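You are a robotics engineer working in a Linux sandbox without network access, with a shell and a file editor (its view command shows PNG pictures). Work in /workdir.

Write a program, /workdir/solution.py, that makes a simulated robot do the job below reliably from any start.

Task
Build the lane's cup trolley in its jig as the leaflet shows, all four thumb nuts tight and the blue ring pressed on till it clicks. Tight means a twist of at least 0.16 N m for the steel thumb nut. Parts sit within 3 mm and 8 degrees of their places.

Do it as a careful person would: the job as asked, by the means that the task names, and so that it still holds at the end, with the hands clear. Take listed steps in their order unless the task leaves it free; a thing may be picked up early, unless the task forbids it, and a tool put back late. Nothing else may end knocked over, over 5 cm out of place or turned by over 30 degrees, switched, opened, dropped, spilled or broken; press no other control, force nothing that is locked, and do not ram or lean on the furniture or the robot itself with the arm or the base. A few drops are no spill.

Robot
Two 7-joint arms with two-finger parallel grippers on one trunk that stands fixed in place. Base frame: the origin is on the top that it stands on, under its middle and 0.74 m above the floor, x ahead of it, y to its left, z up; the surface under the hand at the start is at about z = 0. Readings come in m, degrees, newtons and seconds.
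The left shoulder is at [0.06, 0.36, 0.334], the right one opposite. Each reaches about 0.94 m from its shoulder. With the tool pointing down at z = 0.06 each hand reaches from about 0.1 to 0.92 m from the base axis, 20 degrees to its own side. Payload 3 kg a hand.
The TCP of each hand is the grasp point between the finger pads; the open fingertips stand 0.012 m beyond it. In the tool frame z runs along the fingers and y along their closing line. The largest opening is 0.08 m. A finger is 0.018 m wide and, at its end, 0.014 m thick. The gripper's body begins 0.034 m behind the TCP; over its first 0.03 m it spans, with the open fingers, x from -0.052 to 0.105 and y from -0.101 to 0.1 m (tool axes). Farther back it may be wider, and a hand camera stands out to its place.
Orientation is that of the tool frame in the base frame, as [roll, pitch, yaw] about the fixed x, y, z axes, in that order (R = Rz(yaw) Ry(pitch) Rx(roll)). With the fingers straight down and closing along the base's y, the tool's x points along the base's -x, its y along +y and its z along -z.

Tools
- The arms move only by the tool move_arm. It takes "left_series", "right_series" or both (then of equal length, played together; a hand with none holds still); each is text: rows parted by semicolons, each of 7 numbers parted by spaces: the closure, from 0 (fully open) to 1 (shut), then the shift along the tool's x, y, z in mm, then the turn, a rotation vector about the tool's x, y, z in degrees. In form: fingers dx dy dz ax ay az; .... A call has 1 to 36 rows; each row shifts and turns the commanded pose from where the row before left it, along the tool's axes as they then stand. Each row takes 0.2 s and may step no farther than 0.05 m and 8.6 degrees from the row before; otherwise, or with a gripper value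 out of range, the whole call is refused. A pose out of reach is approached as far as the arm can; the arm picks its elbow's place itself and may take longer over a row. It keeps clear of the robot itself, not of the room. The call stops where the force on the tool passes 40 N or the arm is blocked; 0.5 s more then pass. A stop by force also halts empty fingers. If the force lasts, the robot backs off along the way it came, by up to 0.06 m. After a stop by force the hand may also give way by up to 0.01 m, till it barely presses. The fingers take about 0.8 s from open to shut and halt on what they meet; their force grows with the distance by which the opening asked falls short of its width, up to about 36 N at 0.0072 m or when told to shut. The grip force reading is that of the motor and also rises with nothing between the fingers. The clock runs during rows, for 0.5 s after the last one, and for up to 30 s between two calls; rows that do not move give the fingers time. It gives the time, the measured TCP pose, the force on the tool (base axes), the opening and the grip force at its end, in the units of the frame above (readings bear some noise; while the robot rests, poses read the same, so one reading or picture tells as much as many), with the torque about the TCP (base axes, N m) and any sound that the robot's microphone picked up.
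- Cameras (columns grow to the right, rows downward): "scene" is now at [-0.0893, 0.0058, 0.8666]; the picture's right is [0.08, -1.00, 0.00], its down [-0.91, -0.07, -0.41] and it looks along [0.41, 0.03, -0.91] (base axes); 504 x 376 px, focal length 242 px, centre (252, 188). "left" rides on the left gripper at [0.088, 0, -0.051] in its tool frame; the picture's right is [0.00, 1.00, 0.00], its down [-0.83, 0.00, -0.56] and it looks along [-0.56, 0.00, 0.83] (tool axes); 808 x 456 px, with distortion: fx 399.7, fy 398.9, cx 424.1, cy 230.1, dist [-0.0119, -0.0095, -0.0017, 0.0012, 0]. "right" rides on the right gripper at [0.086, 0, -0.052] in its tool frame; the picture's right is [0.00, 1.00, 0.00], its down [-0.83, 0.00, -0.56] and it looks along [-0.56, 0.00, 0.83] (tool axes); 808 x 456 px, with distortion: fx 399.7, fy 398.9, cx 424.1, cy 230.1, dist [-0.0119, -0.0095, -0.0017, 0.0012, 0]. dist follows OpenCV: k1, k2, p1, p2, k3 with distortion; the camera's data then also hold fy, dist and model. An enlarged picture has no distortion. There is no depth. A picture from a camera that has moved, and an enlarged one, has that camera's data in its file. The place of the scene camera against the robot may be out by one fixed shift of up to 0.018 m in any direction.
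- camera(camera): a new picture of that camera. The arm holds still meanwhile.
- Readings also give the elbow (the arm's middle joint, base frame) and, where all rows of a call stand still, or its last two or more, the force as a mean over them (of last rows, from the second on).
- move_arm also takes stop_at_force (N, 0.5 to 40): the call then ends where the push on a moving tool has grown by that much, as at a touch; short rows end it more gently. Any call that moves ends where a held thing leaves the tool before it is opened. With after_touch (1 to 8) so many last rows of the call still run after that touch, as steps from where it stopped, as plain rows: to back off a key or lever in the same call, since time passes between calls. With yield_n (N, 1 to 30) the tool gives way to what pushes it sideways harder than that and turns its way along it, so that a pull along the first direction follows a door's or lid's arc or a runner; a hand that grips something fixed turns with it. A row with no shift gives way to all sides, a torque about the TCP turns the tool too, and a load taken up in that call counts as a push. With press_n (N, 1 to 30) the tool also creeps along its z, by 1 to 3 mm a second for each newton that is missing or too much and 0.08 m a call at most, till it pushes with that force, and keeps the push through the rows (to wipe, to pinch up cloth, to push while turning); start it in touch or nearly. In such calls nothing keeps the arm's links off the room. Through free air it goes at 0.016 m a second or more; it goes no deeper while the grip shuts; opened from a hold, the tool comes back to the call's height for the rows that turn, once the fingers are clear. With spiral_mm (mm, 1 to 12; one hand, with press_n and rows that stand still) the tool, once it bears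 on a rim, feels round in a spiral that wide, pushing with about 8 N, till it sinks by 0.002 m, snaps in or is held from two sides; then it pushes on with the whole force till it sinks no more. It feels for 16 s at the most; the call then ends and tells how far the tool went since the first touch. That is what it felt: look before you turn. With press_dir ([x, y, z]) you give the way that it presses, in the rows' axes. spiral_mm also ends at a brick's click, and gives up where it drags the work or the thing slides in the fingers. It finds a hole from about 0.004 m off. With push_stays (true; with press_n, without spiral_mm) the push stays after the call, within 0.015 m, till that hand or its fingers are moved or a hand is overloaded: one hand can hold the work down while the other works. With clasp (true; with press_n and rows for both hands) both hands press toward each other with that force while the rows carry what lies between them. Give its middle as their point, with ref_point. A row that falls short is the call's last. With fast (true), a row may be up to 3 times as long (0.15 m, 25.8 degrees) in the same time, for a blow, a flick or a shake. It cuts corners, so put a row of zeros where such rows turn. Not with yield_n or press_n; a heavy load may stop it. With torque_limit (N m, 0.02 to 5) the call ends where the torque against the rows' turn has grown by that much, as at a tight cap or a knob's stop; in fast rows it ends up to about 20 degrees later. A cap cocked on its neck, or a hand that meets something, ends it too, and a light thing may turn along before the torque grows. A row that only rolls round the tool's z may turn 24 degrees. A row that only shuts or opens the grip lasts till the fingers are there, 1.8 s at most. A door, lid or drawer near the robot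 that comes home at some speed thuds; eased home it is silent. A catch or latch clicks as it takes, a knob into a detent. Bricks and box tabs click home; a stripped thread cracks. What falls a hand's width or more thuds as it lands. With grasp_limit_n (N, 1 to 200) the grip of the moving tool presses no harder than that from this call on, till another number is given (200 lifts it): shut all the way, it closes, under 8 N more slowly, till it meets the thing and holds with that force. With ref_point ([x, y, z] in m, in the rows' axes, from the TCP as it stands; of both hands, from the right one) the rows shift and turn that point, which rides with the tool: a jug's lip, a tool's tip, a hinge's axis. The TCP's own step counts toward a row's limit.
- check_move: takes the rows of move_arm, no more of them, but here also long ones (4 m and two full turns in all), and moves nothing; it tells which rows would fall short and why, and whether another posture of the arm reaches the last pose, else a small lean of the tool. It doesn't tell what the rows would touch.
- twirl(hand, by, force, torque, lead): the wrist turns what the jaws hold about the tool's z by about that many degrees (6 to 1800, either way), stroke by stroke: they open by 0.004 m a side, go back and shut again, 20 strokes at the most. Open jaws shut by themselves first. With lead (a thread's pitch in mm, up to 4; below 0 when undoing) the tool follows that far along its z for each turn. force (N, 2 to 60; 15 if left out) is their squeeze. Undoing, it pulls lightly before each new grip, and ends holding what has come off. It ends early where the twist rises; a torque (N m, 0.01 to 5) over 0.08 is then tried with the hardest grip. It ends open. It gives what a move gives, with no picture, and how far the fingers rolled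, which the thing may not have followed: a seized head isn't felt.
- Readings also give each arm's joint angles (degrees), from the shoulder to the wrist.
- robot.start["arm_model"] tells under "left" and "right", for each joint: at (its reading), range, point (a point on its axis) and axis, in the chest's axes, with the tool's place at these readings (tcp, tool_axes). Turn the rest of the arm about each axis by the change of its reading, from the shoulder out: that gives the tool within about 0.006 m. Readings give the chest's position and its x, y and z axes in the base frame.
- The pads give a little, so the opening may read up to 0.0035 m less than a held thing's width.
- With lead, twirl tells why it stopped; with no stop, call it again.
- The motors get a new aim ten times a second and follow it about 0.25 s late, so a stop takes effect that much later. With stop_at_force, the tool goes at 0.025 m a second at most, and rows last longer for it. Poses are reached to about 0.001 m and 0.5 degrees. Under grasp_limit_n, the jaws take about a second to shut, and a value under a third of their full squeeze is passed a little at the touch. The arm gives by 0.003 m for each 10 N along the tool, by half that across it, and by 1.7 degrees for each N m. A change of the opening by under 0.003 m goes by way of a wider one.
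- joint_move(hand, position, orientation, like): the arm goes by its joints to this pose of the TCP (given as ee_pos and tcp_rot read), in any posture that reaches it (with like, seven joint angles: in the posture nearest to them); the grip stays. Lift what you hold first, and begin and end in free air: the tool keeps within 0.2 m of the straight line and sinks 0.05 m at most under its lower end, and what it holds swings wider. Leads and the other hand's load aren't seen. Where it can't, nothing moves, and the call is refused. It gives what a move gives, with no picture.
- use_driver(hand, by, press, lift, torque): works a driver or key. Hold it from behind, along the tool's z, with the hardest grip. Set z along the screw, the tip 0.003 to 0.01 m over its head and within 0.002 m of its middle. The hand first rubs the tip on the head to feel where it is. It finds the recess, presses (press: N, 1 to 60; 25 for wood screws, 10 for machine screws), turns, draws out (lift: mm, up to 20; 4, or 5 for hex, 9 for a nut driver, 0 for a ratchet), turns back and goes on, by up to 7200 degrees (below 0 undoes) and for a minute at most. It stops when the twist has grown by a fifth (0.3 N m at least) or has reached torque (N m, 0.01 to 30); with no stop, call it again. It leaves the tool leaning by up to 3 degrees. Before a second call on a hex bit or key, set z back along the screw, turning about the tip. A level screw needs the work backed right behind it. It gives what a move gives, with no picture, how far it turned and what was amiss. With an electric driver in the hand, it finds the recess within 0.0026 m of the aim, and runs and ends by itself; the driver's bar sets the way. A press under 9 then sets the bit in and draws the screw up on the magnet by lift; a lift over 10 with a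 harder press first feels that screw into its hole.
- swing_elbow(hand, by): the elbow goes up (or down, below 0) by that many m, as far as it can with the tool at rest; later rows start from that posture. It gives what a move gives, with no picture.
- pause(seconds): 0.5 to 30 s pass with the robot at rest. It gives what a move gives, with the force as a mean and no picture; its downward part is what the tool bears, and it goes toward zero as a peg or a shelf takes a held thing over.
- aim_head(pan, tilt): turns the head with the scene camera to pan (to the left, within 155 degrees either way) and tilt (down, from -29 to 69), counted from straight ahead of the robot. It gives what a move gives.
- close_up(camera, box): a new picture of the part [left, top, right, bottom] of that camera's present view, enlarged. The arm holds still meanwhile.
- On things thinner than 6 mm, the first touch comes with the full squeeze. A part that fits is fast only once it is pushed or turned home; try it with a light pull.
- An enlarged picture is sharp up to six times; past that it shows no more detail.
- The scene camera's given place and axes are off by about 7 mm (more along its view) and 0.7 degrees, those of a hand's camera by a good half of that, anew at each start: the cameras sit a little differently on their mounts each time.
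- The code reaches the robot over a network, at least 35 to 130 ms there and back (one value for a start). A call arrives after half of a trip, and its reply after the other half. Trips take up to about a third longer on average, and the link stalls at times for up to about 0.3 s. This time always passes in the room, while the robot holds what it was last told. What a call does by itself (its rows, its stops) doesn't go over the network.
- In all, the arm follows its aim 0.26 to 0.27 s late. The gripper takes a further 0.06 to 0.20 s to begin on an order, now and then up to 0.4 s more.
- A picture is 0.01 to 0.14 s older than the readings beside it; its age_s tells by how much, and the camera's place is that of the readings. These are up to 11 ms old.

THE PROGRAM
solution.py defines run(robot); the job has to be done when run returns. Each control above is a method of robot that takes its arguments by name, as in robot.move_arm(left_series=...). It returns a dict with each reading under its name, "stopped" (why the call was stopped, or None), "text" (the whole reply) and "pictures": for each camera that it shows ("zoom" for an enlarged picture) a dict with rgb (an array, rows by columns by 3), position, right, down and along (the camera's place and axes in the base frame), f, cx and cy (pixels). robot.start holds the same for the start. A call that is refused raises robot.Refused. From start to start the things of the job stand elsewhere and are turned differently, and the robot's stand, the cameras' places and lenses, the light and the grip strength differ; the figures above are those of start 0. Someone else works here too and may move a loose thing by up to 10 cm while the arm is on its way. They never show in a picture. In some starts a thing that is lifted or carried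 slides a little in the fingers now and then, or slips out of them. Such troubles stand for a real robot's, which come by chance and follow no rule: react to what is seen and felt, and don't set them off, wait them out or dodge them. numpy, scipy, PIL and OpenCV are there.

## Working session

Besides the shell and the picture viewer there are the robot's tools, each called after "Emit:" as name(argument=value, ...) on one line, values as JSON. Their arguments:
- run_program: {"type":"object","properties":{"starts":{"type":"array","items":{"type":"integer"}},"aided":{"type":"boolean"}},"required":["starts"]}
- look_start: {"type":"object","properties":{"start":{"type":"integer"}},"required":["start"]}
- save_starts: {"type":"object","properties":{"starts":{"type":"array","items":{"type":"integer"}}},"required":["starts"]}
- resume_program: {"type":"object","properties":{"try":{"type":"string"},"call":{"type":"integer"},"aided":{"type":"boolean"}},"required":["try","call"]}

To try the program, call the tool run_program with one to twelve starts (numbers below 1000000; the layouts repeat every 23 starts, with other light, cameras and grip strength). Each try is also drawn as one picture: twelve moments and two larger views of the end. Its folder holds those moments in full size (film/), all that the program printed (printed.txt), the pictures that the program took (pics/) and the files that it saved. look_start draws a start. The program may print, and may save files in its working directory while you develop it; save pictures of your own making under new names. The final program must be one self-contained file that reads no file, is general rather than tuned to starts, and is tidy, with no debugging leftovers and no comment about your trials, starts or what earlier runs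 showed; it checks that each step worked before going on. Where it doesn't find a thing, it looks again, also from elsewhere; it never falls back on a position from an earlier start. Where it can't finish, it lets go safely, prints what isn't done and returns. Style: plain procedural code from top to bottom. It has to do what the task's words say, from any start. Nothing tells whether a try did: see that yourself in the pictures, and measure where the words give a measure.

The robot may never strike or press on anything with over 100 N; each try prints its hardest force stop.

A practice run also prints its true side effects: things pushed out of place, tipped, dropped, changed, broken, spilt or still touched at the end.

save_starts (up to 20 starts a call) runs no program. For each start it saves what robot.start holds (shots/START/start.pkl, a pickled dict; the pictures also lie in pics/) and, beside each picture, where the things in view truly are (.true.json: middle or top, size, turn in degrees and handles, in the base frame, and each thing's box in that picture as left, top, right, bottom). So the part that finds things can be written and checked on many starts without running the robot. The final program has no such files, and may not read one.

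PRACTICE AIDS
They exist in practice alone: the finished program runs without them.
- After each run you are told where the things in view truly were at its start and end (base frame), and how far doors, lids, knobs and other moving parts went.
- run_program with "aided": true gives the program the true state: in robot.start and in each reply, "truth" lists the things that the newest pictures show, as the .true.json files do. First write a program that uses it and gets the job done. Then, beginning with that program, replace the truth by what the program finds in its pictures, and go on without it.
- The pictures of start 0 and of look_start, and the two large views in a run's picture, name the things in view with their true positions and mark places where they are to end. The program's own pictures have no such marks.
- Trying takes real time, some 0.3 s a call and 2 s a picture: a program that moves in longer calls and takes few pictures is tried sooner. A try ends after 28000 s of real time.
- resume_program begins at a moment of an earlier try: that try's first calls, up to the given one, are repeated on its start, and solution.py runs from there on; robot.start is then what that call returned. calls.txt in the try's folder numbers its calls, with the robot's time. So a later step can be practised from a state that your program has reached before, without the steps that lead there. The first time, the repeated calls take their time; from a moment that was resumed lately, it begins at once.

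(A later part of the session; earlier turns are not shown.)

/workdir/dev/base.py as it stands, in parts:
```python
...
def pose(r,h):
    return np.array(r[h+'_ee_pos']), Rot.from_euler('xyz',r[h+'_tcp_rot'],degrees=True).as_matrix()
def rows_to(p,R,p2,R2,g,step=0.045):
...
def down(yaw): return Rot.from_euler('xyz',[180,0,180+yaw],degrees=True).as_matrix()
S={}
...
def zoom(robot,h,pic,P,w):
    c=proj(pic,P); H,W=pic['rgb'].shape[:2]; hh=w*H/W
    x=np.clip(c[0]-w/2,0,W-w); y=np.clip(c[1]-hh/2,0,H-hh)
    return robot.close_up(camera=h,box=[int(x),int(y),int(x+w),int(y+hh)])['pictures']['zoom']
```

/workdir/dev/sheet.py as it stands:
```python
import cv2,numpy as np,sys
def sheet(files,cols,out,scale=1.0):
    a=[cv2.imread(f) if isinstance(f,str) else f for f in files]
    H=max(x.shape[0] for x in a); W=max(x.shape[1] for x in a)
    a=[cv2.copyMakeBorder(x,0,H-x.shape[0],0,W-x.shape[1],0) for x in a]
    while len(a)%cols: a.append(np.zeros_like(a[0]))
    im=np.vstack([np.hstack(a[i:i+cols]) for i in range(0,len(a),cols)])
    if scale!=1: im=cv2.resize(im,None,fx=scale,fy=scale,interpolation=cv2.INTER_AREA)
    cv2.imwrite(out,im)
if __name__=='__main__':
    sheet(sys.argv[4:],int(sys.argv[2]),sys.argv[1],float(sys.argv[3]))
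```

View /tmp/a.png

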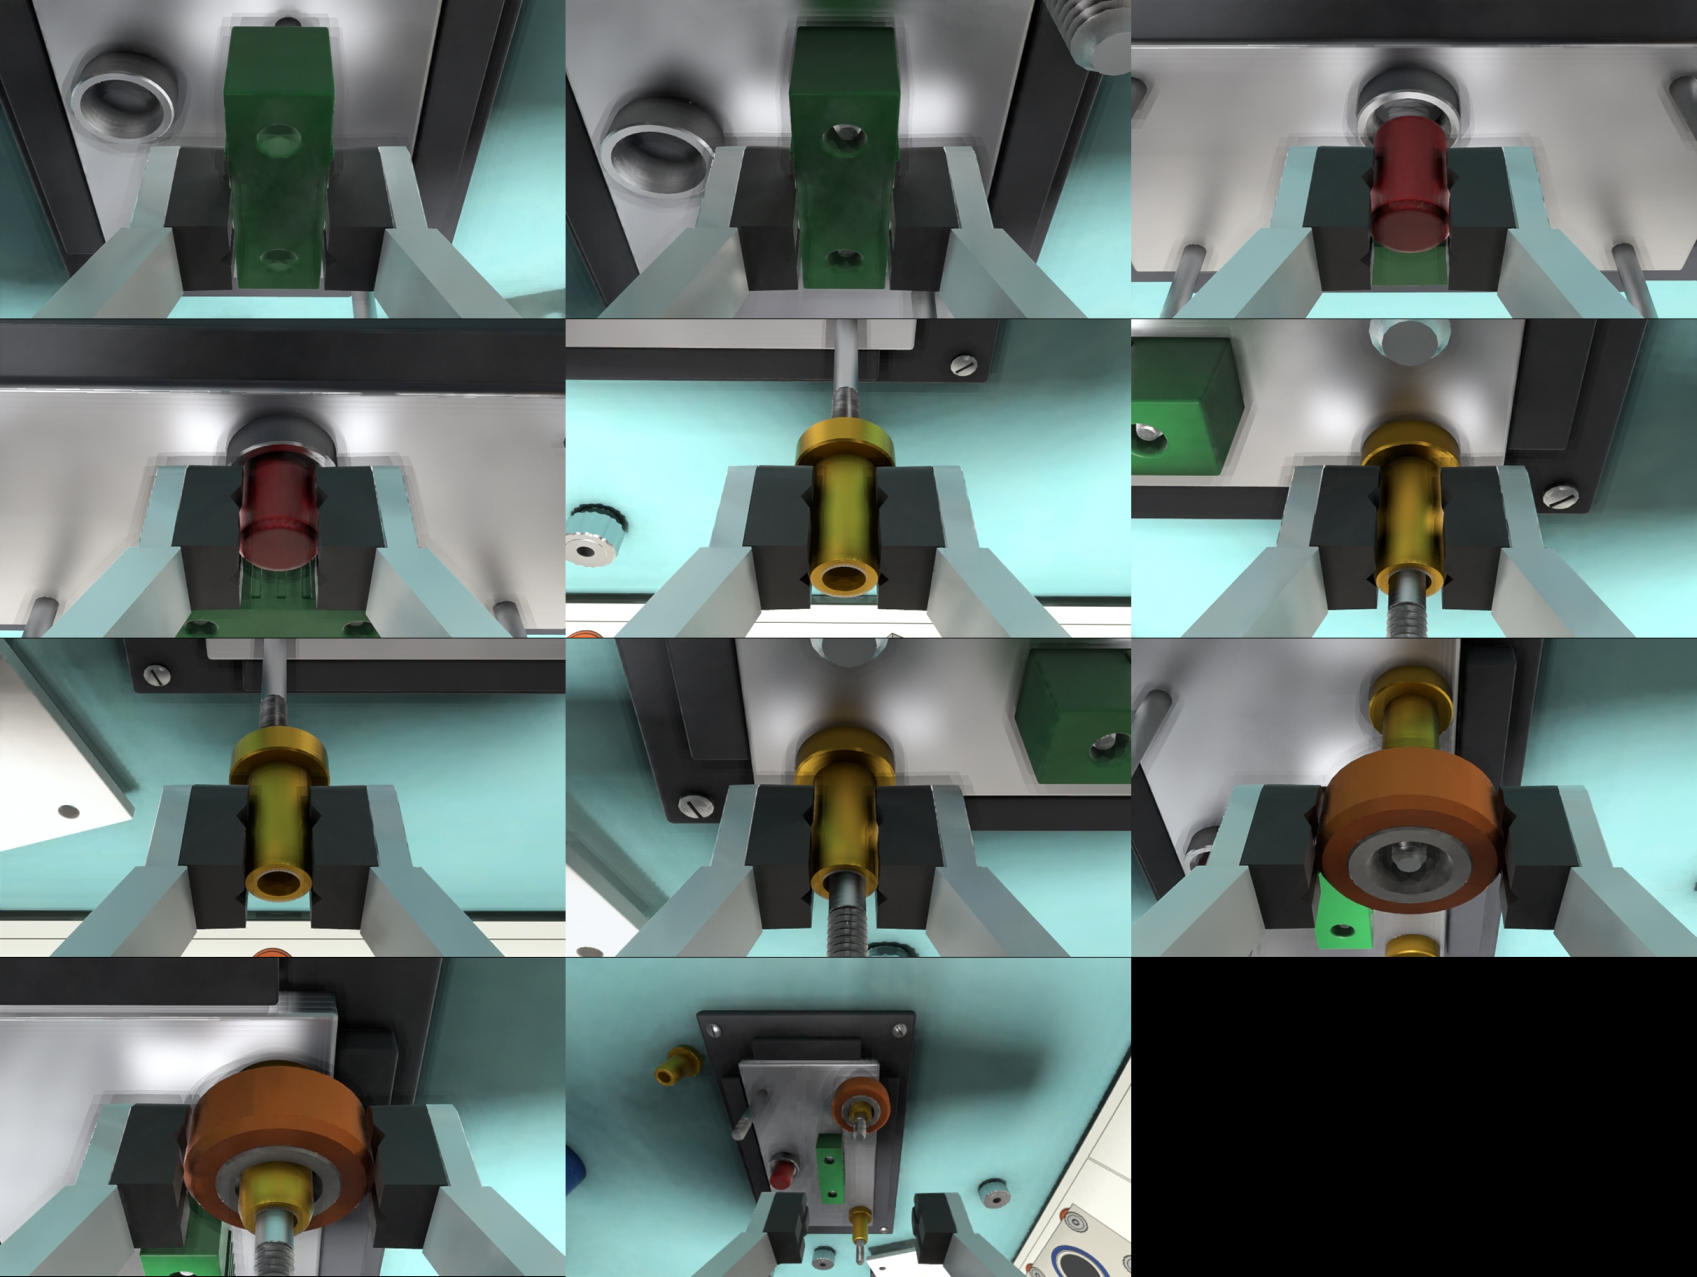

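```bash
cd /workdir
cat > dev/exp.py <<'E'
C=np.array([0.3677,0.1273,0]); JY=-135
LOG=open('log.txt','w')
def log(*a): print(*a,file=LOG,flush=True)
CMD={}
def jig(x,y,z): return C+Rot.from_euler('z',JY,degrees=True).apply([x,y,z])
def brief(r,h):
    S['r']=r
    extra=[l for l in r['text'].split('\n') if not l.startswith(('t:','left_','right_','chest','head','left joints','right joints'))]
    if 'now the measured' in r['text']: CMD[h]=pose(r,h)
    log(' t',r['t'],r[h+'_ee_pos'],r[h+'_tcp_rot'],'F',r[h+'_force'],'T',r[h+'_torque'],'w',r[h+'_grip_width'],r[h+'_grasp_force'],'q',[round(x) for x in r[h+'_joint angles']],extra or '')
def mv(robot,h,p2,yaw,g,step=0.045,**k):
    p,R=CMD.get(h) or pose(S['r'],h)
    CMD[h]=(np.array(p2,float),down(yaw))
    r=robot.move_arm(**{h+'_series':rows_to(p,R,np.array(p2,float),down(yaw),g,step)},**k); log('>',np.round(p2,4),yaw); brief(r,h); return r
def still(robot,h,g,n=1,**k):
    r=robot.move_arm(**{h+'_series':';'.join(['%.3f 0 0 0 0 0 0'%g]*n)},**k); brief(r,h); return r
def hand(robot,h): robot.close_up(camera=h,box=[224,230,624,456])
def pickplace(robot,h,name,P,yaw,width,gz,Q,yaw2,ztouch,zend,press=10,spiral=4,pics=False,release=True):
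    log('==',name)
    g=max(0,1-(width+0.016)/0.08)
    mv(robot,h,[P[0],P[1],0.11],yaw,g)
    mv(robot,h,[P[0],P[1],gz],yaw,g,0.02)
    still(robot,h,1)
    mv(robot,h,[P[0],P[1],0.11],yaw,1,0.02)
    mv(robot,h,[Q[0],Q[1],0.11],yaw2,1)
    mv(robot,h,[Q[0],Q[1],ztouch+gz+0.004],yaw2,1,0.02)
    if pics: hand(robot,h)
    log('touch at',round(ztouch+gz,4),'end at',round(zend+gz,4))
    still(robot,h,1,10,press_n=press,spiral_mm=spiral)
    if pics: hand(robot,h)
    if not release: return
    g=1-(width+0.006)/0.08
    still(robot,h,max(0,g))
    p=pose(S['r'],h)[0]
    mv(robot,h,[p[0],p[1],0.11],yaw2,max(0,g),0.02)
E
cat dev/base.py dev/exp.py > solution.py; cat >> solution.py <<'E'
def run(robot):
    S['r']=robot.start
    h='left'
    pickplace(robot,h,'bush',[0.363,0.232],-45,0.012,0.022,jig(-.0563,-.0294,0),-45,0.059,0.016)
    mv(robot,h,[0.45,0.45,0.25],0,0)
    mv(robot,h,[0.45,0.6,0.3],0,0)
    h='right'
    mv(robot,h,[0.33,0.05,0.3],70,0)
    pickplace(robot,h,'bush',[0.312,0.334],70,0.012,0.022,jig(.0563,-.0294,0),45,0.059,0.016)
    pickplace(robot,h,'wheel',[0.286,0.39],70,0.032,0.015,jig(.0563,-.0294,0),45,0.042,0.021)
    pickplace(robot,h,'wheel',[0.389,0.324],70,0.032,0.015,jig(.0563,.0294,0),45,0.042,0.021)
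    mv(robot,h,[0.33,0.05,0.3],30,0)
    mv(robot,h,[0.30,-0.2,0.4],0,0)
    h='left'
    pickplace(robot,h,'wheel',[0.555,0.398],0,0.032,0.015,jig(-.0563,-.0294,0),45,0.042,0.021)
    mv(robot,h,[0.45,0.45,0.25],0,0)
    mv(robot,h,[0.45,0.6,0.3],0,0)
    h='right'
    mv(robot,h,[0.31,-0.03,0.3],0,0)
    for yaw in (-25,65):
        a=np.radians(yaw)
        mv(robot,h,[0.303-0.02*np.cos(a),-0.076-0.02*np.sin(a),0.17],yaw,0)
        robot.pause(seconds=0.5)
        pic=robot.camera(camera=h)['pictures'][h]
        S[yaw]=zoom(robot,h,pic,[0.303,-0.076,0.015],500)
    pickle.dump([S[-25],S[65]],open('deck.pkl','wb'))
    pickplace(robot,h,'deck',[0.303,-0.076],65,0.05,0.0285,jig(0,0,0),45,0.059-0.01,0.042-0.01,pics=True)
    pickplace(robot,h,'nut',[0.262,0.033],45,0.022,0.0145,jig(.0563,-.0294,0),45,0.059,0.047,pics=True,release=False,press=8,spiral=3)
E
```

```text
(no output)
```

Emit:
resume_program(try="006_start0", call=59)

```text
start 0: the program ran to its end; ended at 288 s after 81 calls; force stops 2, the hardest at 58 N; side effects: cart nut3 is still touched; pressed on walls with the arm or base; picture: runs/007_start0/film.png
truly, at the start (base frame, m): brass bush middle [0.585, 0.338, 0.013], turned -147.0 degrees; guide wheel middle [0.514, 0.218, 0.007], turned 15.0 degrees; guide wheel middle [0.286, 0.39, 0.007], turned -33.0 degrees; brass bush middle [0.595, 0.255, 0.013], turned -30.0 degrees; guide wheel middle [0.389, 0.324, 0.007], turned -100.0 degrees; guide wheel middle [0.555, 0.398, 0.007], turned -110.0 degrees; belt clamp middle [0.489, 0.301, 0.008], turned 120.0 degrees; sensor tag middle [0.509, 0.127, 0.01], turned -87.0 degrees; trolley deck middle [0.303, -0.076, 0.018], turned -115.0 degrees; steel thumb nut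 middle [0.075, 0.105, 0.007], turned -80.0 degrees; steel thumb nut middle [0.196, 0.062, 0.007], turned 2.0 degrees; steel thumb nut middle [0.262, 0.033, 0.007], turned -58.0 degrees; cup ring middle [0.198, 0.277, 0.011], turned 103.0 degrees; leaflet middle [0.572, -0.077, 0.133], turned -135.0 degrees; trolley chassis middle [0.368, 0.127, 0.034], turned -135.0 degrees
truly, at the end (base frame, m): brass bush middle [0.427, 0.147, 0.029], turned -160.0 degrees; guide wheel middle [0.461, 0.141, 0.024], turned -85.0 degrees; brass bush middle [0.387, 0.189, 0.029], turned -40.0 degrees; guide wheel middle [0.268, 0.129, 0.011], turned -83.0 degrees; brass bush middle [0.349, 0.067, 0.029], turned -31.0 degrees; guide wheel middle [0.342, 0.093, 0.023], turned -120.0 degrees; brass bush middle [0.307, 0.109, 0.029], turned 30.0 degrees; guide wheel middle [0.387, 0.189, 0.029], turned -63.0 degrees; belt clamp middle [0.375, 0.121, 0.024], turned 45.0 degrees; sensor tag middle [0.289, 0.205, 0.007], turned 45.0 degrees; trolley deck middle [0.303, -0.076, 0.018], turned -115.0 degrees; steel thumb nut middle [0.075, 0.105, 0.007], turned -80.0 degrees; steel thumb nut middle [0.196, 0.062, 0.007], turned 2.0 degrees; steel thumb nut middle [0.436, -0.002, 0.007], turned -12.0 degrees; steel thumb nut middle [0.307, 0.109, 0.06], turned -61.0 degrees; cup ring middle [0.198, 0.277, 0.011], turned 103.0 degrees
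```

```bash
cd /workdir; d=$(ls -d runs/007*); echo $d; cut -c1-330 $d/log.txt | grep -A1 -E "^==|touch" | grep -v "^--"; grep -A30 "== deck" $d/log.txt | cut -c1-250 | head -24;  python3 dev/sheet.py /tmp/a.png 3 0.7 $d/pics/*zoom.png
```

```text
runs/007_start0
== bush
> [0.363 0.232 0.11 ] -45
touch at 0.081 end at 0.038
 t 118.5 [0.3851, 0.1879, 0.0391] [179.8, 0.4, 134.7] F [0.8, 0.7, 0.5] T [0.01, 0.0, 0.01] w 0.0112 36.4 q [1, 16, 18, 158, -38, 8, 10] ['the left tool went since the first touch: [-0.0012, 0.0006, 0.0]', 'stopped in row 10 (left hand): it sank and bears again, or is held from two sides; the commanded pose is now the measured o
 t 119.5 [0.385, 0.1879, 0.039] [179.9, 0.4, 134.7] F [0.8, -0.1, -0.2] T [-0.02, 0.01, 0.0] w 0.0183 0.0 q [1, 16, 18, 158, -38, 8, 10] 
== bush
> [0.312 0.334 0.11 ] 70
touch at 0.081 end at 0.038
 t 147.4 [0.3078, 0.1072, 0.0376] [179.7, 0.8, -134.6] F [-0.6, 0.8, 1.3] T [-0.03, -0.01, 0.01] w 0.0107 36.1 q [30, 33, 28, 128, -36, 25, 42] ['the right tool went since the first touch: [-0.0005, -0.0014, 0.0001]', 'stopped in row 10 (right hand): it sank and bears again, or is held from two sides; the commanded pose is now t
 t 148.4 [0.3078, 0.1071, 0.0375] [179.7, 0.7, -134.6] F [0.7, 0.6, -0.7] T [0.01, -0.03, 0.02] w 0.0176 0.0 q [30, 33, 28, 128, -36, 25, 42] 
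== wheel
> [0.286 0.39  0.11 ] 70
touch at 0.057 end at 0.036
 t 166.5 [0.3047, 0.126, 0.054] [-178.9, 0.0, -133.2] F [-0.6, 1.6, 1.5] T [-0.03, 0.0, 0.01] w 0.0302 35.8 q [-3, 63, 67, 121, -76, 59, 62] ['the right tool went since the first touch: [-0.0004, 0.0009, -0.0052]', 'hardest press of base, trunk or arm so far: 48 N', 'stops so far: 2, the hardest at 58 N', 'stopped in row 9 (righ
 t 168.0 [0.3047, 0.126, 0.0539] [-178.9, 0.0, -133.2] F [0.0, 0.3, 1.0] T [-0.01, -0.02, -0.03] w 0.0385 0.1 q [-3, 63, 67, 121, -76, 59, 62] ['hardest press of base, trunk or arm so far: 48 N', 'stops so far: 2, the hardest at 58 N']
== wheel
> [0.389 0.324 0.11 ] 70
touch at 0.057 end at 0.036
 t 197.3 [0.3426, 0.0932, 0.0342] [-180.0, -0.8, -132.9] F [-0.5, 0.3, 0.9] T [0.04, -0.03, -0.02] w 0.0302 36.5 q [-5, 59, 61, 122, -73, 52, 55] ['the right tool went since the first touch: [-0.0006, 0.012, -0.0396]', 'hardest press of base, trunk or arm so far: 456 N', 'stops so far: 4, the hardest at 58 N', 'stopped in row 10
 t 198.5 [0.3428, 0.0932, 0.0344] [179.9, -0.9, -133.0] F [1.7, 1.0, 0.9] T [0.0, 0.07, 0.0] w 0.0383 0.0 q [-5, 59, 61, 122, -73, 52, 55] ['hardest press of base, trunk or arm so far: 456 N', 'stops so far: 4, the hardest at 58 N']
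== wheel
> [0.555 0.398 0.11 ] 0
touch at 0.057 end at 0.036
 t 223.8 [0.3879, 0.1903, 0.0364] [-179.9, -0.1, -135.7] F [-1.0, -0.7, 2.0] T [0.02, 0.0, 0.03] w 0.0306 36.0 q [-19, 21, 34, 155, -55, 14, 112] ['the left tool went since the first touch: [0.0008, 0.0032, 0.0]', 'hardest press of base, trunk or arm so far: 456 N', 'stops so far: 5, the hardest at 58 N', 'stopped in row 10 (lef
 t 224.8 [0.388, 0.1903, 0.0363] [-179.9, -0.1, -135.7] F [-0.1, 0.6, 0.1] T [-0.01, 0.02, -0.02] w 0.0385 0.1 q [-19, 21, 34, 155, -55, 14, 112] ['hardest press of base, trunk or arm so far: 456 N', 'stops so far: 5, the hardest at 58 N']
== deck
> [ 0.303 -0.076  0.11 ] 65
touch at 0.0775 end at 0.0605
 t 270.6 [0.3652, 0.1243, 0.0443] [-179.9, 0.1, -137.6] F [-2.8, -2.4, 9.7] T [-0.11, 0.09, 0.02] w 0.0004 27.2 q [8, 48, 49, 117, -56, 42, 51] ['the right tool went since the first touch: [-0.0015, -0.0026, 0.0]', 'hardest press of base, trunk or arm so far: 456 N', 'stops so far: 9, the hardest at 58 N']
 t 272.7 [0.3661, 0.1247, 0.0489] [179.7, 0.1, -137.4] F [-0.3, -0.6, 2.5] T [0.04, 0.01, -0.05] w 0.0559 0.2 q [8, 48, 49, 117, -56, 42, 50] ['hardest press of base, trunk or arm so far: 456 N', 'stops so far: 10, the hardest at 58 N', 'stopped in row 1 (right hand): the force on the tool passed its limit at 40 N (the readings 
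== nut
> [0.262 0.033 0.11 ] 45
touch at 0.0735 end at 0.0615
 t 287.6 [0.3077, 0.1089, 0.0677] [-179.8, 0.1, -135.0] F [0.7, -1.1, 0.6] T [0.12, 0.06, 0.01] w 0.0212 36.2 q [7, 40, 52, 127, -54, 39, 53] ['the right tool went since the first touch: [0.0005, 0.0009, 0.0]', 'hardest press of base, trunk or arm so far: 456 N', 'stops so far: 10, the hardest at 58 N', 'stopped in row 10 (right
== deck
> [ 0.303 -0.076  0.11 ] 65
 t 242.5 [0.2983, -0.0766, 0.1339] [-179.6, -0.2, -142.2] F [0.2, -0.1, -0.4] T [-0.01, 0.03, 0.02] w 0.0662 0.1 q [-54, 33, 94, 157, -56, 41, 51] ['the right forearm leant on something, up to 70 N', 'hardest press of base, trunk or arm so far: 456 N
> [ 0.303  -0.076   0.0285] 65
 t 245.7 [0.3045, -0.0763, 0.0456] [-179.9, -0.1, -119.6] F [-0.5, -0.1, 0.2] T [0.0, -0.01, 0.0] w 0.0662 0.1 q [-26, 35, 60, 152, -74, 31, 40] ['the right forearm leant on something, up to 51 N', 'hardest press of base, trunk or arm so far: 456 N',
 t 247.1 [0.3045, -0.0763, 0.0456] [-179.9, -0.1, -119.6] F [-1.0, -0.5, -0.2] T [-0.01, -0.01, -0.01] w 0.0004 27.1 q [-26, 35, 60, 152, -74, 31, 40] ['hardest press of base, trunk or arm so far: 456 N', 'stops so far: 9, the hardest at 58 N']
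> [ 0.303 -0.076  0.11 ] 65
 t 248.5 [0.3012, -0.076, 0.1105] [-179.8, 0.2, -115.0] F [-0.7, 0.6, -0.8] T [0.05, 0.0, 0.0] w 0.0004 26.9 q [-47, 30, 85, 157, -59, 35, 25] ['hardest press of base, trunk or arm so far: 456 N', 'stops so far: 9, the hardest at 58 N']
> [0.3677 0.1273 0.11  ] 45
 t 250.0 [0.3664, 0.1265, 0.1099] [179.9, -0.2, -134.9] F [-0.3, 1.0, 0.2] T [0.03, -0.03, 0.0] w 0.0004 26.8 q [1, 44, 59, 118, -52, 49, 46] ['hardest press of base, trunk or arm so far: 456 N', 'stops so far: 9, the hardest at 58 N']
> [0.3677 0.1273 0.0815] 45
 t 251.0 [0.3674, 0.1269, 0.0818] [179.9, 0.1, -134.9] F [-0.4, 0.3, 0.8] T [-0.03, 0.03, -0.03] w 0.0004 27.6 q [4, 47, 55, 117, -55, 47, 47] ['hardest press of base, trunk or arm so far: 456 N', 'stops so far: 9, the hardest at 58 N']
touch at 0.0775 end at 0.0605
 t 270.6 [0.3652, 0.1243, 0.0443] [-179.9, 0.1, -137.6] F [-2.8, -2.4, 9.7] T [-0.11, 0.09, 0.02] w 0.0004 27.2 q [8, 48, 49, 117, -56, 42, 51] ['the right tool went since the first touch: [-0.0015, -0.0026, 0.0]', 'hardest press of base, trunk or ar
 t 272.7 [0.3661, 0.1247, 0.0489] [179.7, 0.1, -137.4] F [-0.3, -0.6, 2.5] T [0.04, 0.01, -0.05] w 0.0559 0.2 q [8, 48, 49, 117, -56, 42, 50] ['hardest press of base, trunk or arm so far: 456 N', 'stops so far: 10, the hardest at 58 N', 'stopped in r
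> [0.3661 0.1247 0.11  ] 45
 t 274.1 [0.3654, 0.1259, 0.1095] [180.0, 0.2, -135.1] F [-0.1, -0.1, 0.0] T [0.01, -0.01, 0.0] w 0.0558 0.0 q [3, 41, 56, 119, -49, 46, 45] ['hardest press of base, trunk or arm so far: 456 N', 'stops so far: 10, the hardest at 58 N']
== nut
> [0.262 0.033 0.11 ] 45
 t 275.5 [0.2614, 0.0321, 0.1099] [-179.9, 0.4, -135.1] F [-0.5, 0.1, -0.4] T [0.01, 0.01, 0.01] w 0.0375 0.0 q [-13, 27, 69, 146, -49, 34, 52] ['hardest press of base, trunk or arm so far: 456 N', 'stops so far: 10, the hardest at 58 N']
> [0.262  0.033  0.0145] 45
 t 277.1 [0.2621, 0.0332, 0.0148] [180.0, 0.1, -135.0] F [0.1, 0.3, -0.2] T [0.02, -0.02, 0.01] w 0.0375 0.1 q [6, 39, 46, 139, -69, 29, 66] ['hardest press of base, trunk or arm so far: 456 N', 'stops so far: 10, the hardest at 58 N']
 t 278.3 [0.2621, 0.0331, 0.0149] [180.0, 0.1, -135.0] F [0.3, -0.6, 0.0] T [0.01, 0.05, 0.02] w 0.0214 35.9 q [6, 39, 46, 139, -69, 29, 66] ['hardest press of base, trunk or arm so far: 456 N', 'stops so far: 10, the hardest at 58 N']
> [0.262 0.033 0.11 ] 45
```

```bash
cd /workdir; python3 - <<'E'
import re
L=open('runs/007_start0/log.txt').read().split('\n')
prev=''
for l in L[:95]:
    if l.startswith('>'): prev=l
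    elif l.startswith(' t') and prev:
        m=re.search(r'q (\[.*?\])(.*)',l); ex=re.findall(r"'((?:the right f|the right e|the left f|stopped|the right up)[^']*)'",m.group(2))
        print(prev,l.split(']')[0][2:]+']',m.group(1),[e[:90] for e in ex] or ''); prev=''
E
```

```text
> [0.363 0.232 0.11 ] -45  101.5 [0.3629, 0.2326, 0.1098] [-3, -8, 30, 169, 12, 18, -30] 
> [0.363 0.232 0.022] -45  103.0 [0.3635, 0.2324, 0.0234] [11, 17, 1, 163, -40, 1, 8] 
> [0.363 0.232 0.11 ] -45  105.6 [0.3622, 0.232, 0.1109] [-10, -8, 38, 169, 16, 19, -33] 
> [0.3867 0.1879 0.11  ] -45  106.5 [0.3872, 0.1863, 0.1103] [-13, -2, 42, 162, 3, 19, -19] 
> [0.3867 0.1879 0.085 ] -45  107.5 [0.3867, 0.1874, 0.0859] [-14, 5, 38, 161, -13, 15, -8] 
> [0.385  0.1879 0.11  ] -45  121.0 [0.3842, 0.188, 0.1105] [-15, -2, 44, 162, 5, 19, -21] 
> [0.45 0.45 0.25] 0  123.1 [0.4497, 0.4514, 0.2482] [-36, -20, 23, 152, 11, 47, -21] 
> [0.45 0.6  0.3 ] 0  125.2 [0.4516, 0.5988, 0.2998] [-43, -13, 12, 138, 3, 55, -34] 
> [0.33 0.05 0.3 ] 70  127.7 [0.33, 0.0516, 0.2997] [52, -7, 4, 132, 1, 56, -14] 
> [0.312 0.334 0.11 ] 70  130.6 [0.3136, 0.3334, 0.1085] [49, 54, 29, 76, -27, 57, 13] 
> [0.312 0.334 0.022] 70  132.2 [0.3126, 0.3344, 0.0214] [52, 62, 26, 73, -29, 51, 14] 
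> [0.312 0.334 0.11 ] 70  135.3 [0.3125, 0.3342, 0.1109] [46, 55, 34, 76, -33, 59, 16] 
> [0.3071 0.1083 0.11  ] 45  137.1 [0.3076, 0.1081, 0.1094] [23, 24, 37, 131, -26, 33, 35] 
> [0.3071 0.1083 0.085 ] 45  138.0 [0.3085, 0.109, 0.0842] [26, 27, 34, 130, -30, 30, 38] 
> [0.3078 0.1071 0.11  ] 45  149.8 [0.3079, 0.1055, 0.1101] [24, 23, 36, 131, -26, 33, 35] 
> [0.286 0.39  0.11 ] 70  153.2 [0.3059, 0.1086, 0.1122] [-13, 70, 80, 125, -78, 71, 63] ['the right forearm leant on something, up to 96 N', 'stopped in row 1 (right hand): the arm was blocked; the commanded pose is now the measured']
> [0.286 0.39  0.015] 70  157.5 [0.2867, 0.3894, 0.0145] [48, 88, 64, 46, -70, 73, 21] 
> [0.286 0.39  0.11 ] 70  161.1 [0.2873, 0.3899, 0.0656] [46, 83, 65, 50, -68, 76, 22] 
> [0.3071 0.1083 0.11  ] 45  163.1 [0.3023, 0.1179, 0.0711] [-7, 63, 70, 124, -76, 58, 63] 
> [0.3071 0.1083 0.061 ] 45  164.2 [0.3051, 0.1247, 0.0548] [-5, 64, 68, 122, -77, 57, 63] ['stopped in row 3 (right hand): the force on the tool passed its limit at 58 N (the reading']
> [0.3047 0.126  0.11  ] 45  169.1 [0.3053, 0.1267, 0.1096] [-7, 59, 74, 123, -70, 61, 61] 
> [0.389 0.324 0.11 ] 70  170.7 [0.3885, 0.3227, 0.11] [28, 76, 68, 65, -67, 76, 18] 
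> [0.389 0.324 0.015] 70  172.3 [0.3879, 0.3243, 0.0149] [32, 83, 61, 61, -69, 69, 17] 
> [0.389 0.324 0.11 ] 70  175.5 [0.3889, 0.325, 0.1087] [29, 76, 66, 65, -66, 75, 18] 
> [0.3487 0.0667 0.11  ] 45  177.8 [0.3403, 0.0869, 0.1099] [-16, 58, 75, 127, -71, 59, 54] ['the right forearm leant on something, up to 459 N', 'stopped in row 6 (right hand): the arm was blocked (forearm on something outside); the com']
> [0.3487 0.0667 0.061 ] 45  179.7 [0.3429, 0.0801, 0.0898] [-14, 56, 70, 127, -70, 55, 54] ['the right forearm leant on something, up to 48 N', 'stopped in row 3 (right hand): the arm was blocked (forearm on something outside); the com']
> [0.3428 0.0932 0.11  ] 45  199.9 [0.3422, 0.0925, 0.1107] [-12, 52, 71, 126, -65, 55, 54] 
> [0.33 0.05 0.3 ] 30  201.6 [0.3313, 0.0507, 0.2976] [-37, 44, 104, 129, -45, 70, 60] 
> [ 0.3 -0.2  0.4] 0  204.5 [0.3244, 0.0296, 0.3096] [-44, 42, 109, 132, -42, 71, 60] ['the right forearm leant on something, up to 138 N', 'stopped in row 3 (right hand): the arm was blocked (forearm on something outside); the com']
> [0.555 0.398 0.11 ] 0  206.5 [0.5574, 0.3929, 0.1102] [-26, 16, 21, 138, -12, 28, 5] 
> [0.555 0.398 0.015] 0  208.8 [0.5562, 0.3965, 0.0148] [-20, 30, 12, 134, -22, 17, 12] 
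> [0.555 0.398 0.11 ] 0  211.6 [0.5571, 0.3964, 0.1094] [-28, 16, 23, 138, -13, 28, 5] 
> [0.3867 0.1879 0.11  ] 45  214.4 [0.3863, 0.1862, 0.1082] [-71, 5, 96, 161, -14, 20, 83] 
> [0.3867 0.1879 0.061 ] 45  215.7 [0.3866, 0.1862, 0.0606] [-27, 16, 44, 157, -45, 16, 105] 
> [0.388  0.1903 0.11  ] 45  226.5 [0.3878, 0.1914, 0.1092] [-71, 10, 91, 161, -28, 22, 92] 
```

View /workdir/runs/007_start0/film.png

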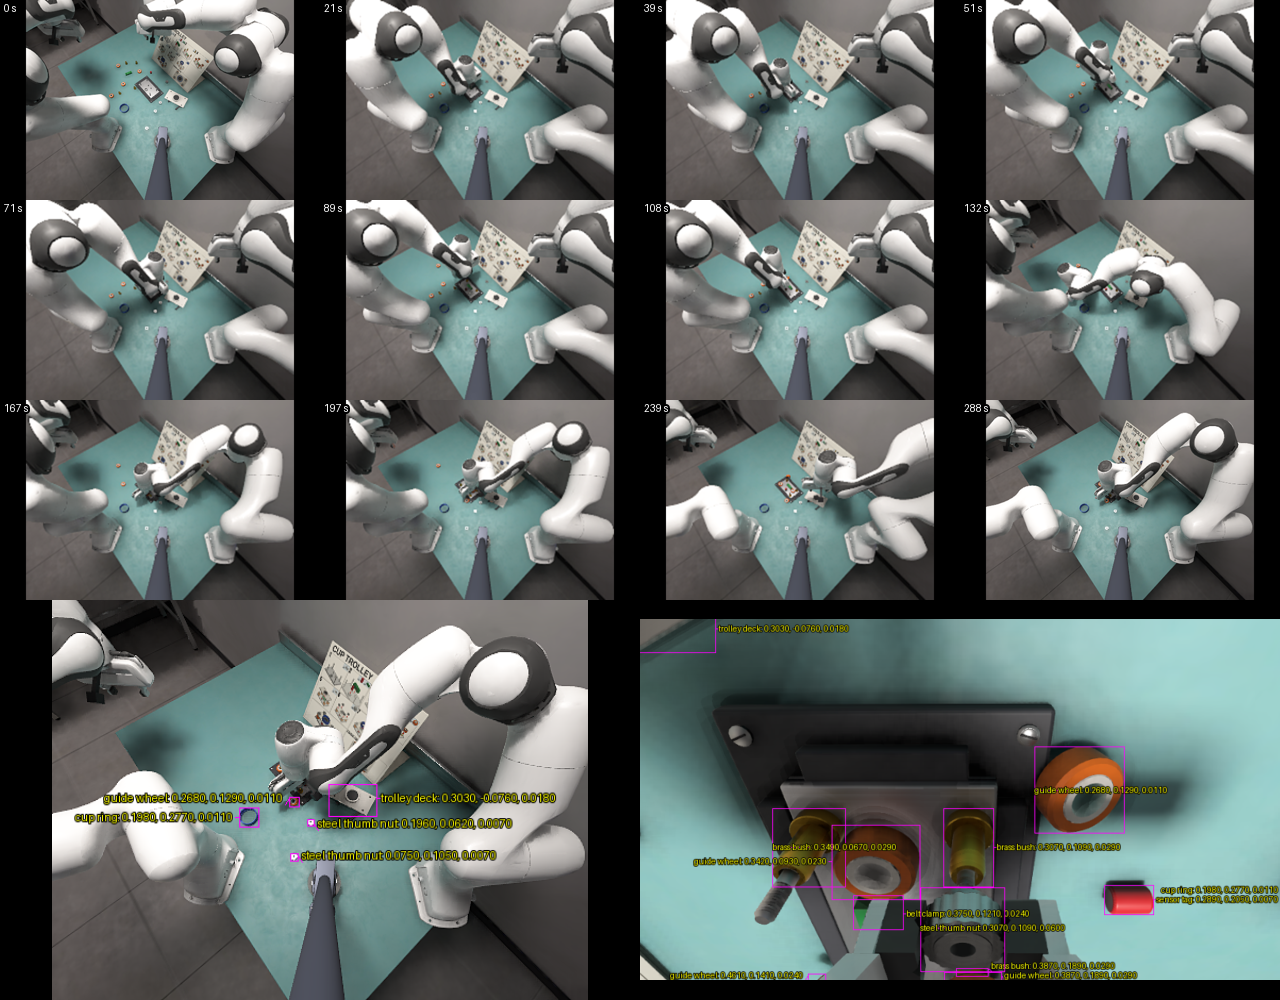

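```bash
cd /workdir; tail -8 runs/006_start0/calls.txt
cat dev/base.py dev/exp.py > solution.py; cat >> solution.py <<'E'
def chk(robot,h,pts):
    p,R=pose(S['r'],h); out=[]
    for q,yaw in pts:
        R2=down(yaw); q=np.array(q)
        out.append('0 %.2f %.2f %.2f %.2f %.2f %.2f'%(*(R.T@(q-p)*1000),*Rot.from_matrix(R.T@R2).as_rotvec(degrees=True)))
        p,R=q,R2
    r=robot.check_move(**{h+'_series':';'.join(out)})
    log(h,pts,{k:v for k,v in r.items() if k not in('pictures','stopped')})
def run(robot):
    S['r']=robot.start
    mv(robot,'right',[0.57,0.09,0.43],0,0)
    mv(robot,'right',[0.30,-0.25,0.43],0,0)
    mv(robot,'left',[0.42,0.25,0.2],-20,0)
    for P in [(0.198,0.277),(0.286,0.39),(0.075,0.105),(0.049,0.164),(0.065,-0.128),(0.154,-0.151)]:
        for yaw in (0,-90,170):
            chk(robot,'left',[((*P,0.12),yaw),((*P,0.015),yaw)])
E
```

```text
52 98.9 s move_arm
53 100.1 s move_arm
54 100.1 s close_up
55 109.0 s move_arm
56 109.0 s close_up
57 110.0 s move_arm
58 111.4 s move_arm
59 111.4 s camera
```

Emit:
run_program(starts=[0])

```text
start 0: the program ran to its end; ended at 8 s after 21 calls; force stops 0; side effects: none; picture: runs/008_start0/film.png
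truly, at the start (base frame, m): brass bush middle [0.585, 0.338, 0.013], turned -147.0 degrees; guide wheel middle [0.514, 0.218, 0.007], turned 15.0 degrees; guide wheel middle [0.286, 0.39, 0.007], turned -33.0 degrees; brass bush middle [0.595, 0.255, 0.013], turned -30.0 degrees; guide wheel middle [0.389, 0.324, 0.007], turned -100.0 degrees; guide wheel middle [0.555, 0.398, 0.007], turned -110.0 degrees; belt clamp middle [0.489, 0.301, 0.008], turned 120.0 degrees; sensor tag middle [0.509, 0.127, 0.01], turned -87.0 degrees; trolley deck middle [0.303, -0.076, 0.018], turned -115.0 degrees; steel thumb nut middle [0.075, 0.105, 0.007], turned -80.0 degrees; steel thumb nut middle [0.196, 0.062, 0.007], turned 2.0 degrees; steel thumb nut middle [0.262, 0.033, 0.007], turned -58.0 degrees; cup ring middle [0.198, 0.277, 0.011], turned 103.0 degrees; leaflet middle [0.572, -0.077, 0.133], turned -135.0 degrees; trolley chassis middle [0.368, 0.127, 0.034], turned -135.0 degrees
truly, at the end (base frame, m): brass bush middle [0.585, 0.338, 0.013], turned -147.0 degrees; guide wheel middle [0.514, 0.218, 0.007], turned 15.0 degrees; brass bush middle [0.363, 0.232, 0.013], turned -42.0 degrees; guide wheel middle [0.286, 0.39, 0.007], turned -33.0 degrees; brass bush middle [0.595, 0.255, 0.013], turned -30.0 degrees; guide wheel middle [0.389, 0.324, 0.007], turned -100.0 degrees; guide wheel middle [0.555, 0.398, 0.007], turned -110.0 degrees; belt clamp middle [0.489, 0.301, 0.008], turned 120.0 degrees; sensor tag middle [0.509, 0.127, 0.01], turned -87.0 degrees; trolley deck middle [0.303, -0.076, 0.018], turned -115.0 degrees; steel thumb nut middle [0.075, 0.105, 0.007], turned -80.0 degrees; steel thumb nut middle [0.196, 0.062, 0.007], turned 2.0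 degrees; steel thumb nut middle [0.436, -0.002, 0.007], turned -12.0 degrees; steel thumb nut middle [0.262, 0.033, 0.007], turned -58.0 degrees; cup ring middle [0.198, 0.277, 0.011], turned 103.0 degrees; trolley chassis middle [0.368, 0.127, 0.034], turned -135.0 degrees
```

```bash
cd /workdir; tail -18 runs/008_start0/log.txt | cut -c1-700
```

```text
left [((0.198, 0.277, 0.12), 0), ((0.198, 0.277, 0.015), 0)] {'text': 'left hand would fall short: row 1, 2 (row 1: joint 4 at its end (1 is at the shoulder); short by 0.113 m and 10.0 degrees; no clear posture reaches the last pose from here; it does with the tool turned by [0.0, 30.0, 0.0] degrees about the base axes)', 'left hand would fall short': 'row 1, 2 (row 1: joint 4 at its end (1 is at the shoulder); short by 0.113 m and 10.0 degrees; no clear posture reaches the last pose from here; it does with the tool turned by [0.0, 30.0, 0.0] degrees about the base axes)'}
left [((0.198, 0.277, 0.12), -90), ((0.198, 0.277, 0.015), -90)] {'text': "left hand would fall short: row 1, 2 (row 1: the arm would meet the robot's body; short by 0.109 m and 32.0 degrees; no clear posture reaches the last pose from here; it does with the tool turned by [21.0, 21.0, 0.0] degrees about the base axes)", 'left hand would fall short': "row 1, 2 (row 1: the arm would meet the robot's body; short by 0.109 m and 32.0 degrees; no clear posture reaches the last pose from here; it does with the tool turned by [21.0, 21.0, 0.0] degrees about the base axes)"}
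left [((0.198, 0.277, 0.12), 170), ((0.198, 0.277, 0.015), 170)] {'text': "left hand would fall short: row 1, 2 (row 1: the arm would meet the robot's body; short by 0.109 m and 78.0 degrees; another posture of the arm reaches the last pose)", 'left hand would fall short': "row 1, 2 (row 1: the arm would meet the robot's body; short by 0.109 m and 78.0 degrees; another posture of the arm reaches the last pose)"}
left [((0.286, 0.39, 0.12), 0), ((0.286, 0.39, 0.015), 0)] {'text': "left hand would fall short: row 1, 2 (row 1: the arm would meet the robot's body; short by 0.062 m and 6.0 degrees; another posture of the arm reaches the last pose)", 'left hand would fall short': "row 1, 2 (row 1: the arm would meet the robot's body; short by 0.062 m and 6.0 degrees; another posture of the arm reaches the last pose)"}
left [((0.286, 0.39, 0.12), -90), ((0.286, 0.39, 0.015), -90)] {'text': "left hand would fall short: row 1, 2 (row 1: the arm would meet the robot's body; short by 0.061 m and 21.0 degrees; another posture of the arm reaches the last pose)", 'left hand would fall short': "row 1, 2 (row 1: the arm would meet the robot's body; short by 0.061 m and 21.0 degrees; another posture of the arm reaches the last pose)"}
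left [((0.286, 0.39, 0.12), 170), ((0.286, 0.39, 0.015), 170)] {'text': "left hand would fall short: row 1, 2 (row 1: the arm would meet the robot's body; short by 0.062 m and 50.0 degrees; another posture of the arm reaches the last pose)", 'left hand would fall short': "row 1, 2 (row 1: the arm would meet the robot's body; short by 0.062 m and 50.0 degrees; another posture of the arm reaches the last pose)"}
left [((0.075, 0.105, 0.12), 0), ((0.075, 0.105, 0.015), 0)] {'text': 'left hand would fall short: row 1, 2 (row 1: joint 2, 4 at its end (1 is at the shoulder); short by 0.168 m and 9.0 degrees; another posture of the arm reaches the last pose)', 'left hand would fall short': 'row 1, 2 (row 1: joint 2, 4 at its end (1 is at the shoulder); short by 0.168 m and 9.0 degrees; another posture of the arm reaches the last pose)'}
left [((0.075, 0.105, 0.12), -90), ((0.075, 0.105, 0.015), -90)] {'text': 'left hand would fall short: row 1, 2 (row 1: joint 2, 4 at its end (1 is at the shoulder); short by 0.169 m and 30.0 degrees; another posture of the arm reaches the last pose)', 'left hand would fall short': 'row 1, 2 (row 1: joint 2, 4 at its end (1 is at the shoulder); short by 0.169 m and 30.0 degrees; another posture of the arm reaches the last pose)'}
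left [((0.075, 0.105, 0.12), 170), ((0.075, 0.105, 0.015), 170)] {'text': 'left hand would fall short: row 1, 2 (row 1: joint 2, 4 at its end (1 is at the shoulder); short by 0.167 m and 74.0 degrees; no clear posture reaches the last pose from here; it does with the tool turned by [-12.0, -9.0, 0.0] degrees about the base axes)', 'left hand would fall short': 'row 1, 2 (row 1: joint 2, 4 at its end (1 is at the shoulder); short by 0.167 m and 74.0 degrees; no clear posture reaches the last pose from here; it does with the tool turned by [-12.0, -9.0, 0.0] degrees about the base axes)'}
left [((0.049, 0.164, 0.12), 0), ((0.049, 0.164, 0.015), 0)] {'text': 'left hand would fall short: row 1, 2 (row 1: joint 2, 4 at its end (1 is at the shoulder); short by 0.229 m and 12.0 degrees; no clear posture reaches the last pose from here; it does with the tool turned by [11.0, 11.0, 0.0] degrees about the base axes)', 'left hand would fall short': 'row 1, 2 (row 1: joint 2, 4 at its end (1 is at the shoulder); short by 0.229 m and 12.0 degrees; no clear posture reaches the last pose from here; it does with the tool turned by [11.0, 11.0, 0.0] degrees about the base axes)'}
left [((0.049, 0.164, 0.12), -90), ((0.049, 0.164, 0.015), -90)] {'text': 'left hand would fall short: row 1, 2 (row 1: joint 2, 4 at its end (1 is at the shoulder); short by 0.228 m and 41.0 degrees; no clear posture reaches the last pose from here; it does with the tool turned by [11.0, 11.0, 0.0] degrees about the base axes)', 'left hand would fall short': 'row 1, 2 (row 1: joint 2, 4 at its end (1 is at the shoulder); short by 0.228 m and 41.0 degrees; no clear posture reaches the last pose from here; it does with the tool turned by [11.0, 11.0, 0.0] degrees about the base axes)'}
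left [((0.049, 0.164, 0.12), 170), ((0.049, 0.164, 0.015), 170)] {'text': 'left hand would fall short: row 1, 2 (row 1: joint 2, 4 at its end (1 is at the shoulder); short by 0.229 m and 99.0 degrees; no clear posture reaches the last pose from here; it does with the tool turned by [15.0, -3.0, 0.0] degrees about the base axes)', 'left hand would fall short': 'row 1, 2 (row 1: joint 2, 4 at its end (1 is at the shoulder); short by 0.229 m and 99.0 degrees; no clear posture reaches the last pose from here; it does with the tool turned by [15.0, -3.0, 0.0] degrees about the base axes)'}
left [((0.065, -0.128, 0.12), 0), ((0.065, -0.128, 0.015), 0)] {'text': "left hand would fall short: row 2 (row 2: the arm would meet the robot's body; short by 0.011 m and 0.0 degrees; another posture of the arm reaches the last pose)", 'left hand would fall short': "row 2 (row 2: the arm would meet the robot's body; short by 0.011 m and 0.0 degrees; another posture of the arm reaches the last pose)"}
left [((0.065, -0.128, 0.12), -90), ((0.065, -0.128, 0.015), -90)] {'text': 'every row is in reach', 'every row is in reach': ''}
left [((0.065, -0.128, 0.12), 170), ((0.065, -0.128, 0.015), 170)] {'text': 'every row is in reach', 'every row is in reach': ''}
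left [((0.154, -0.151, 0.12), 0), ((0.154, -0.151, 0.015), 0)] {'text': 'every row is in reach', 'every row is in reach': ''}
left [((0.154, -0.151, 0.12), -90), ((0.154, -0.151, 0.015), -90)] {'text': 'every row is in reach', 'every row is in reach': ''}
left [((0.154, -0.151, 0.12), 170), ((0.154, -0.151, 0.015), 170)] {'text': 'every row is in reach', 'every row is in reach': ''}
```

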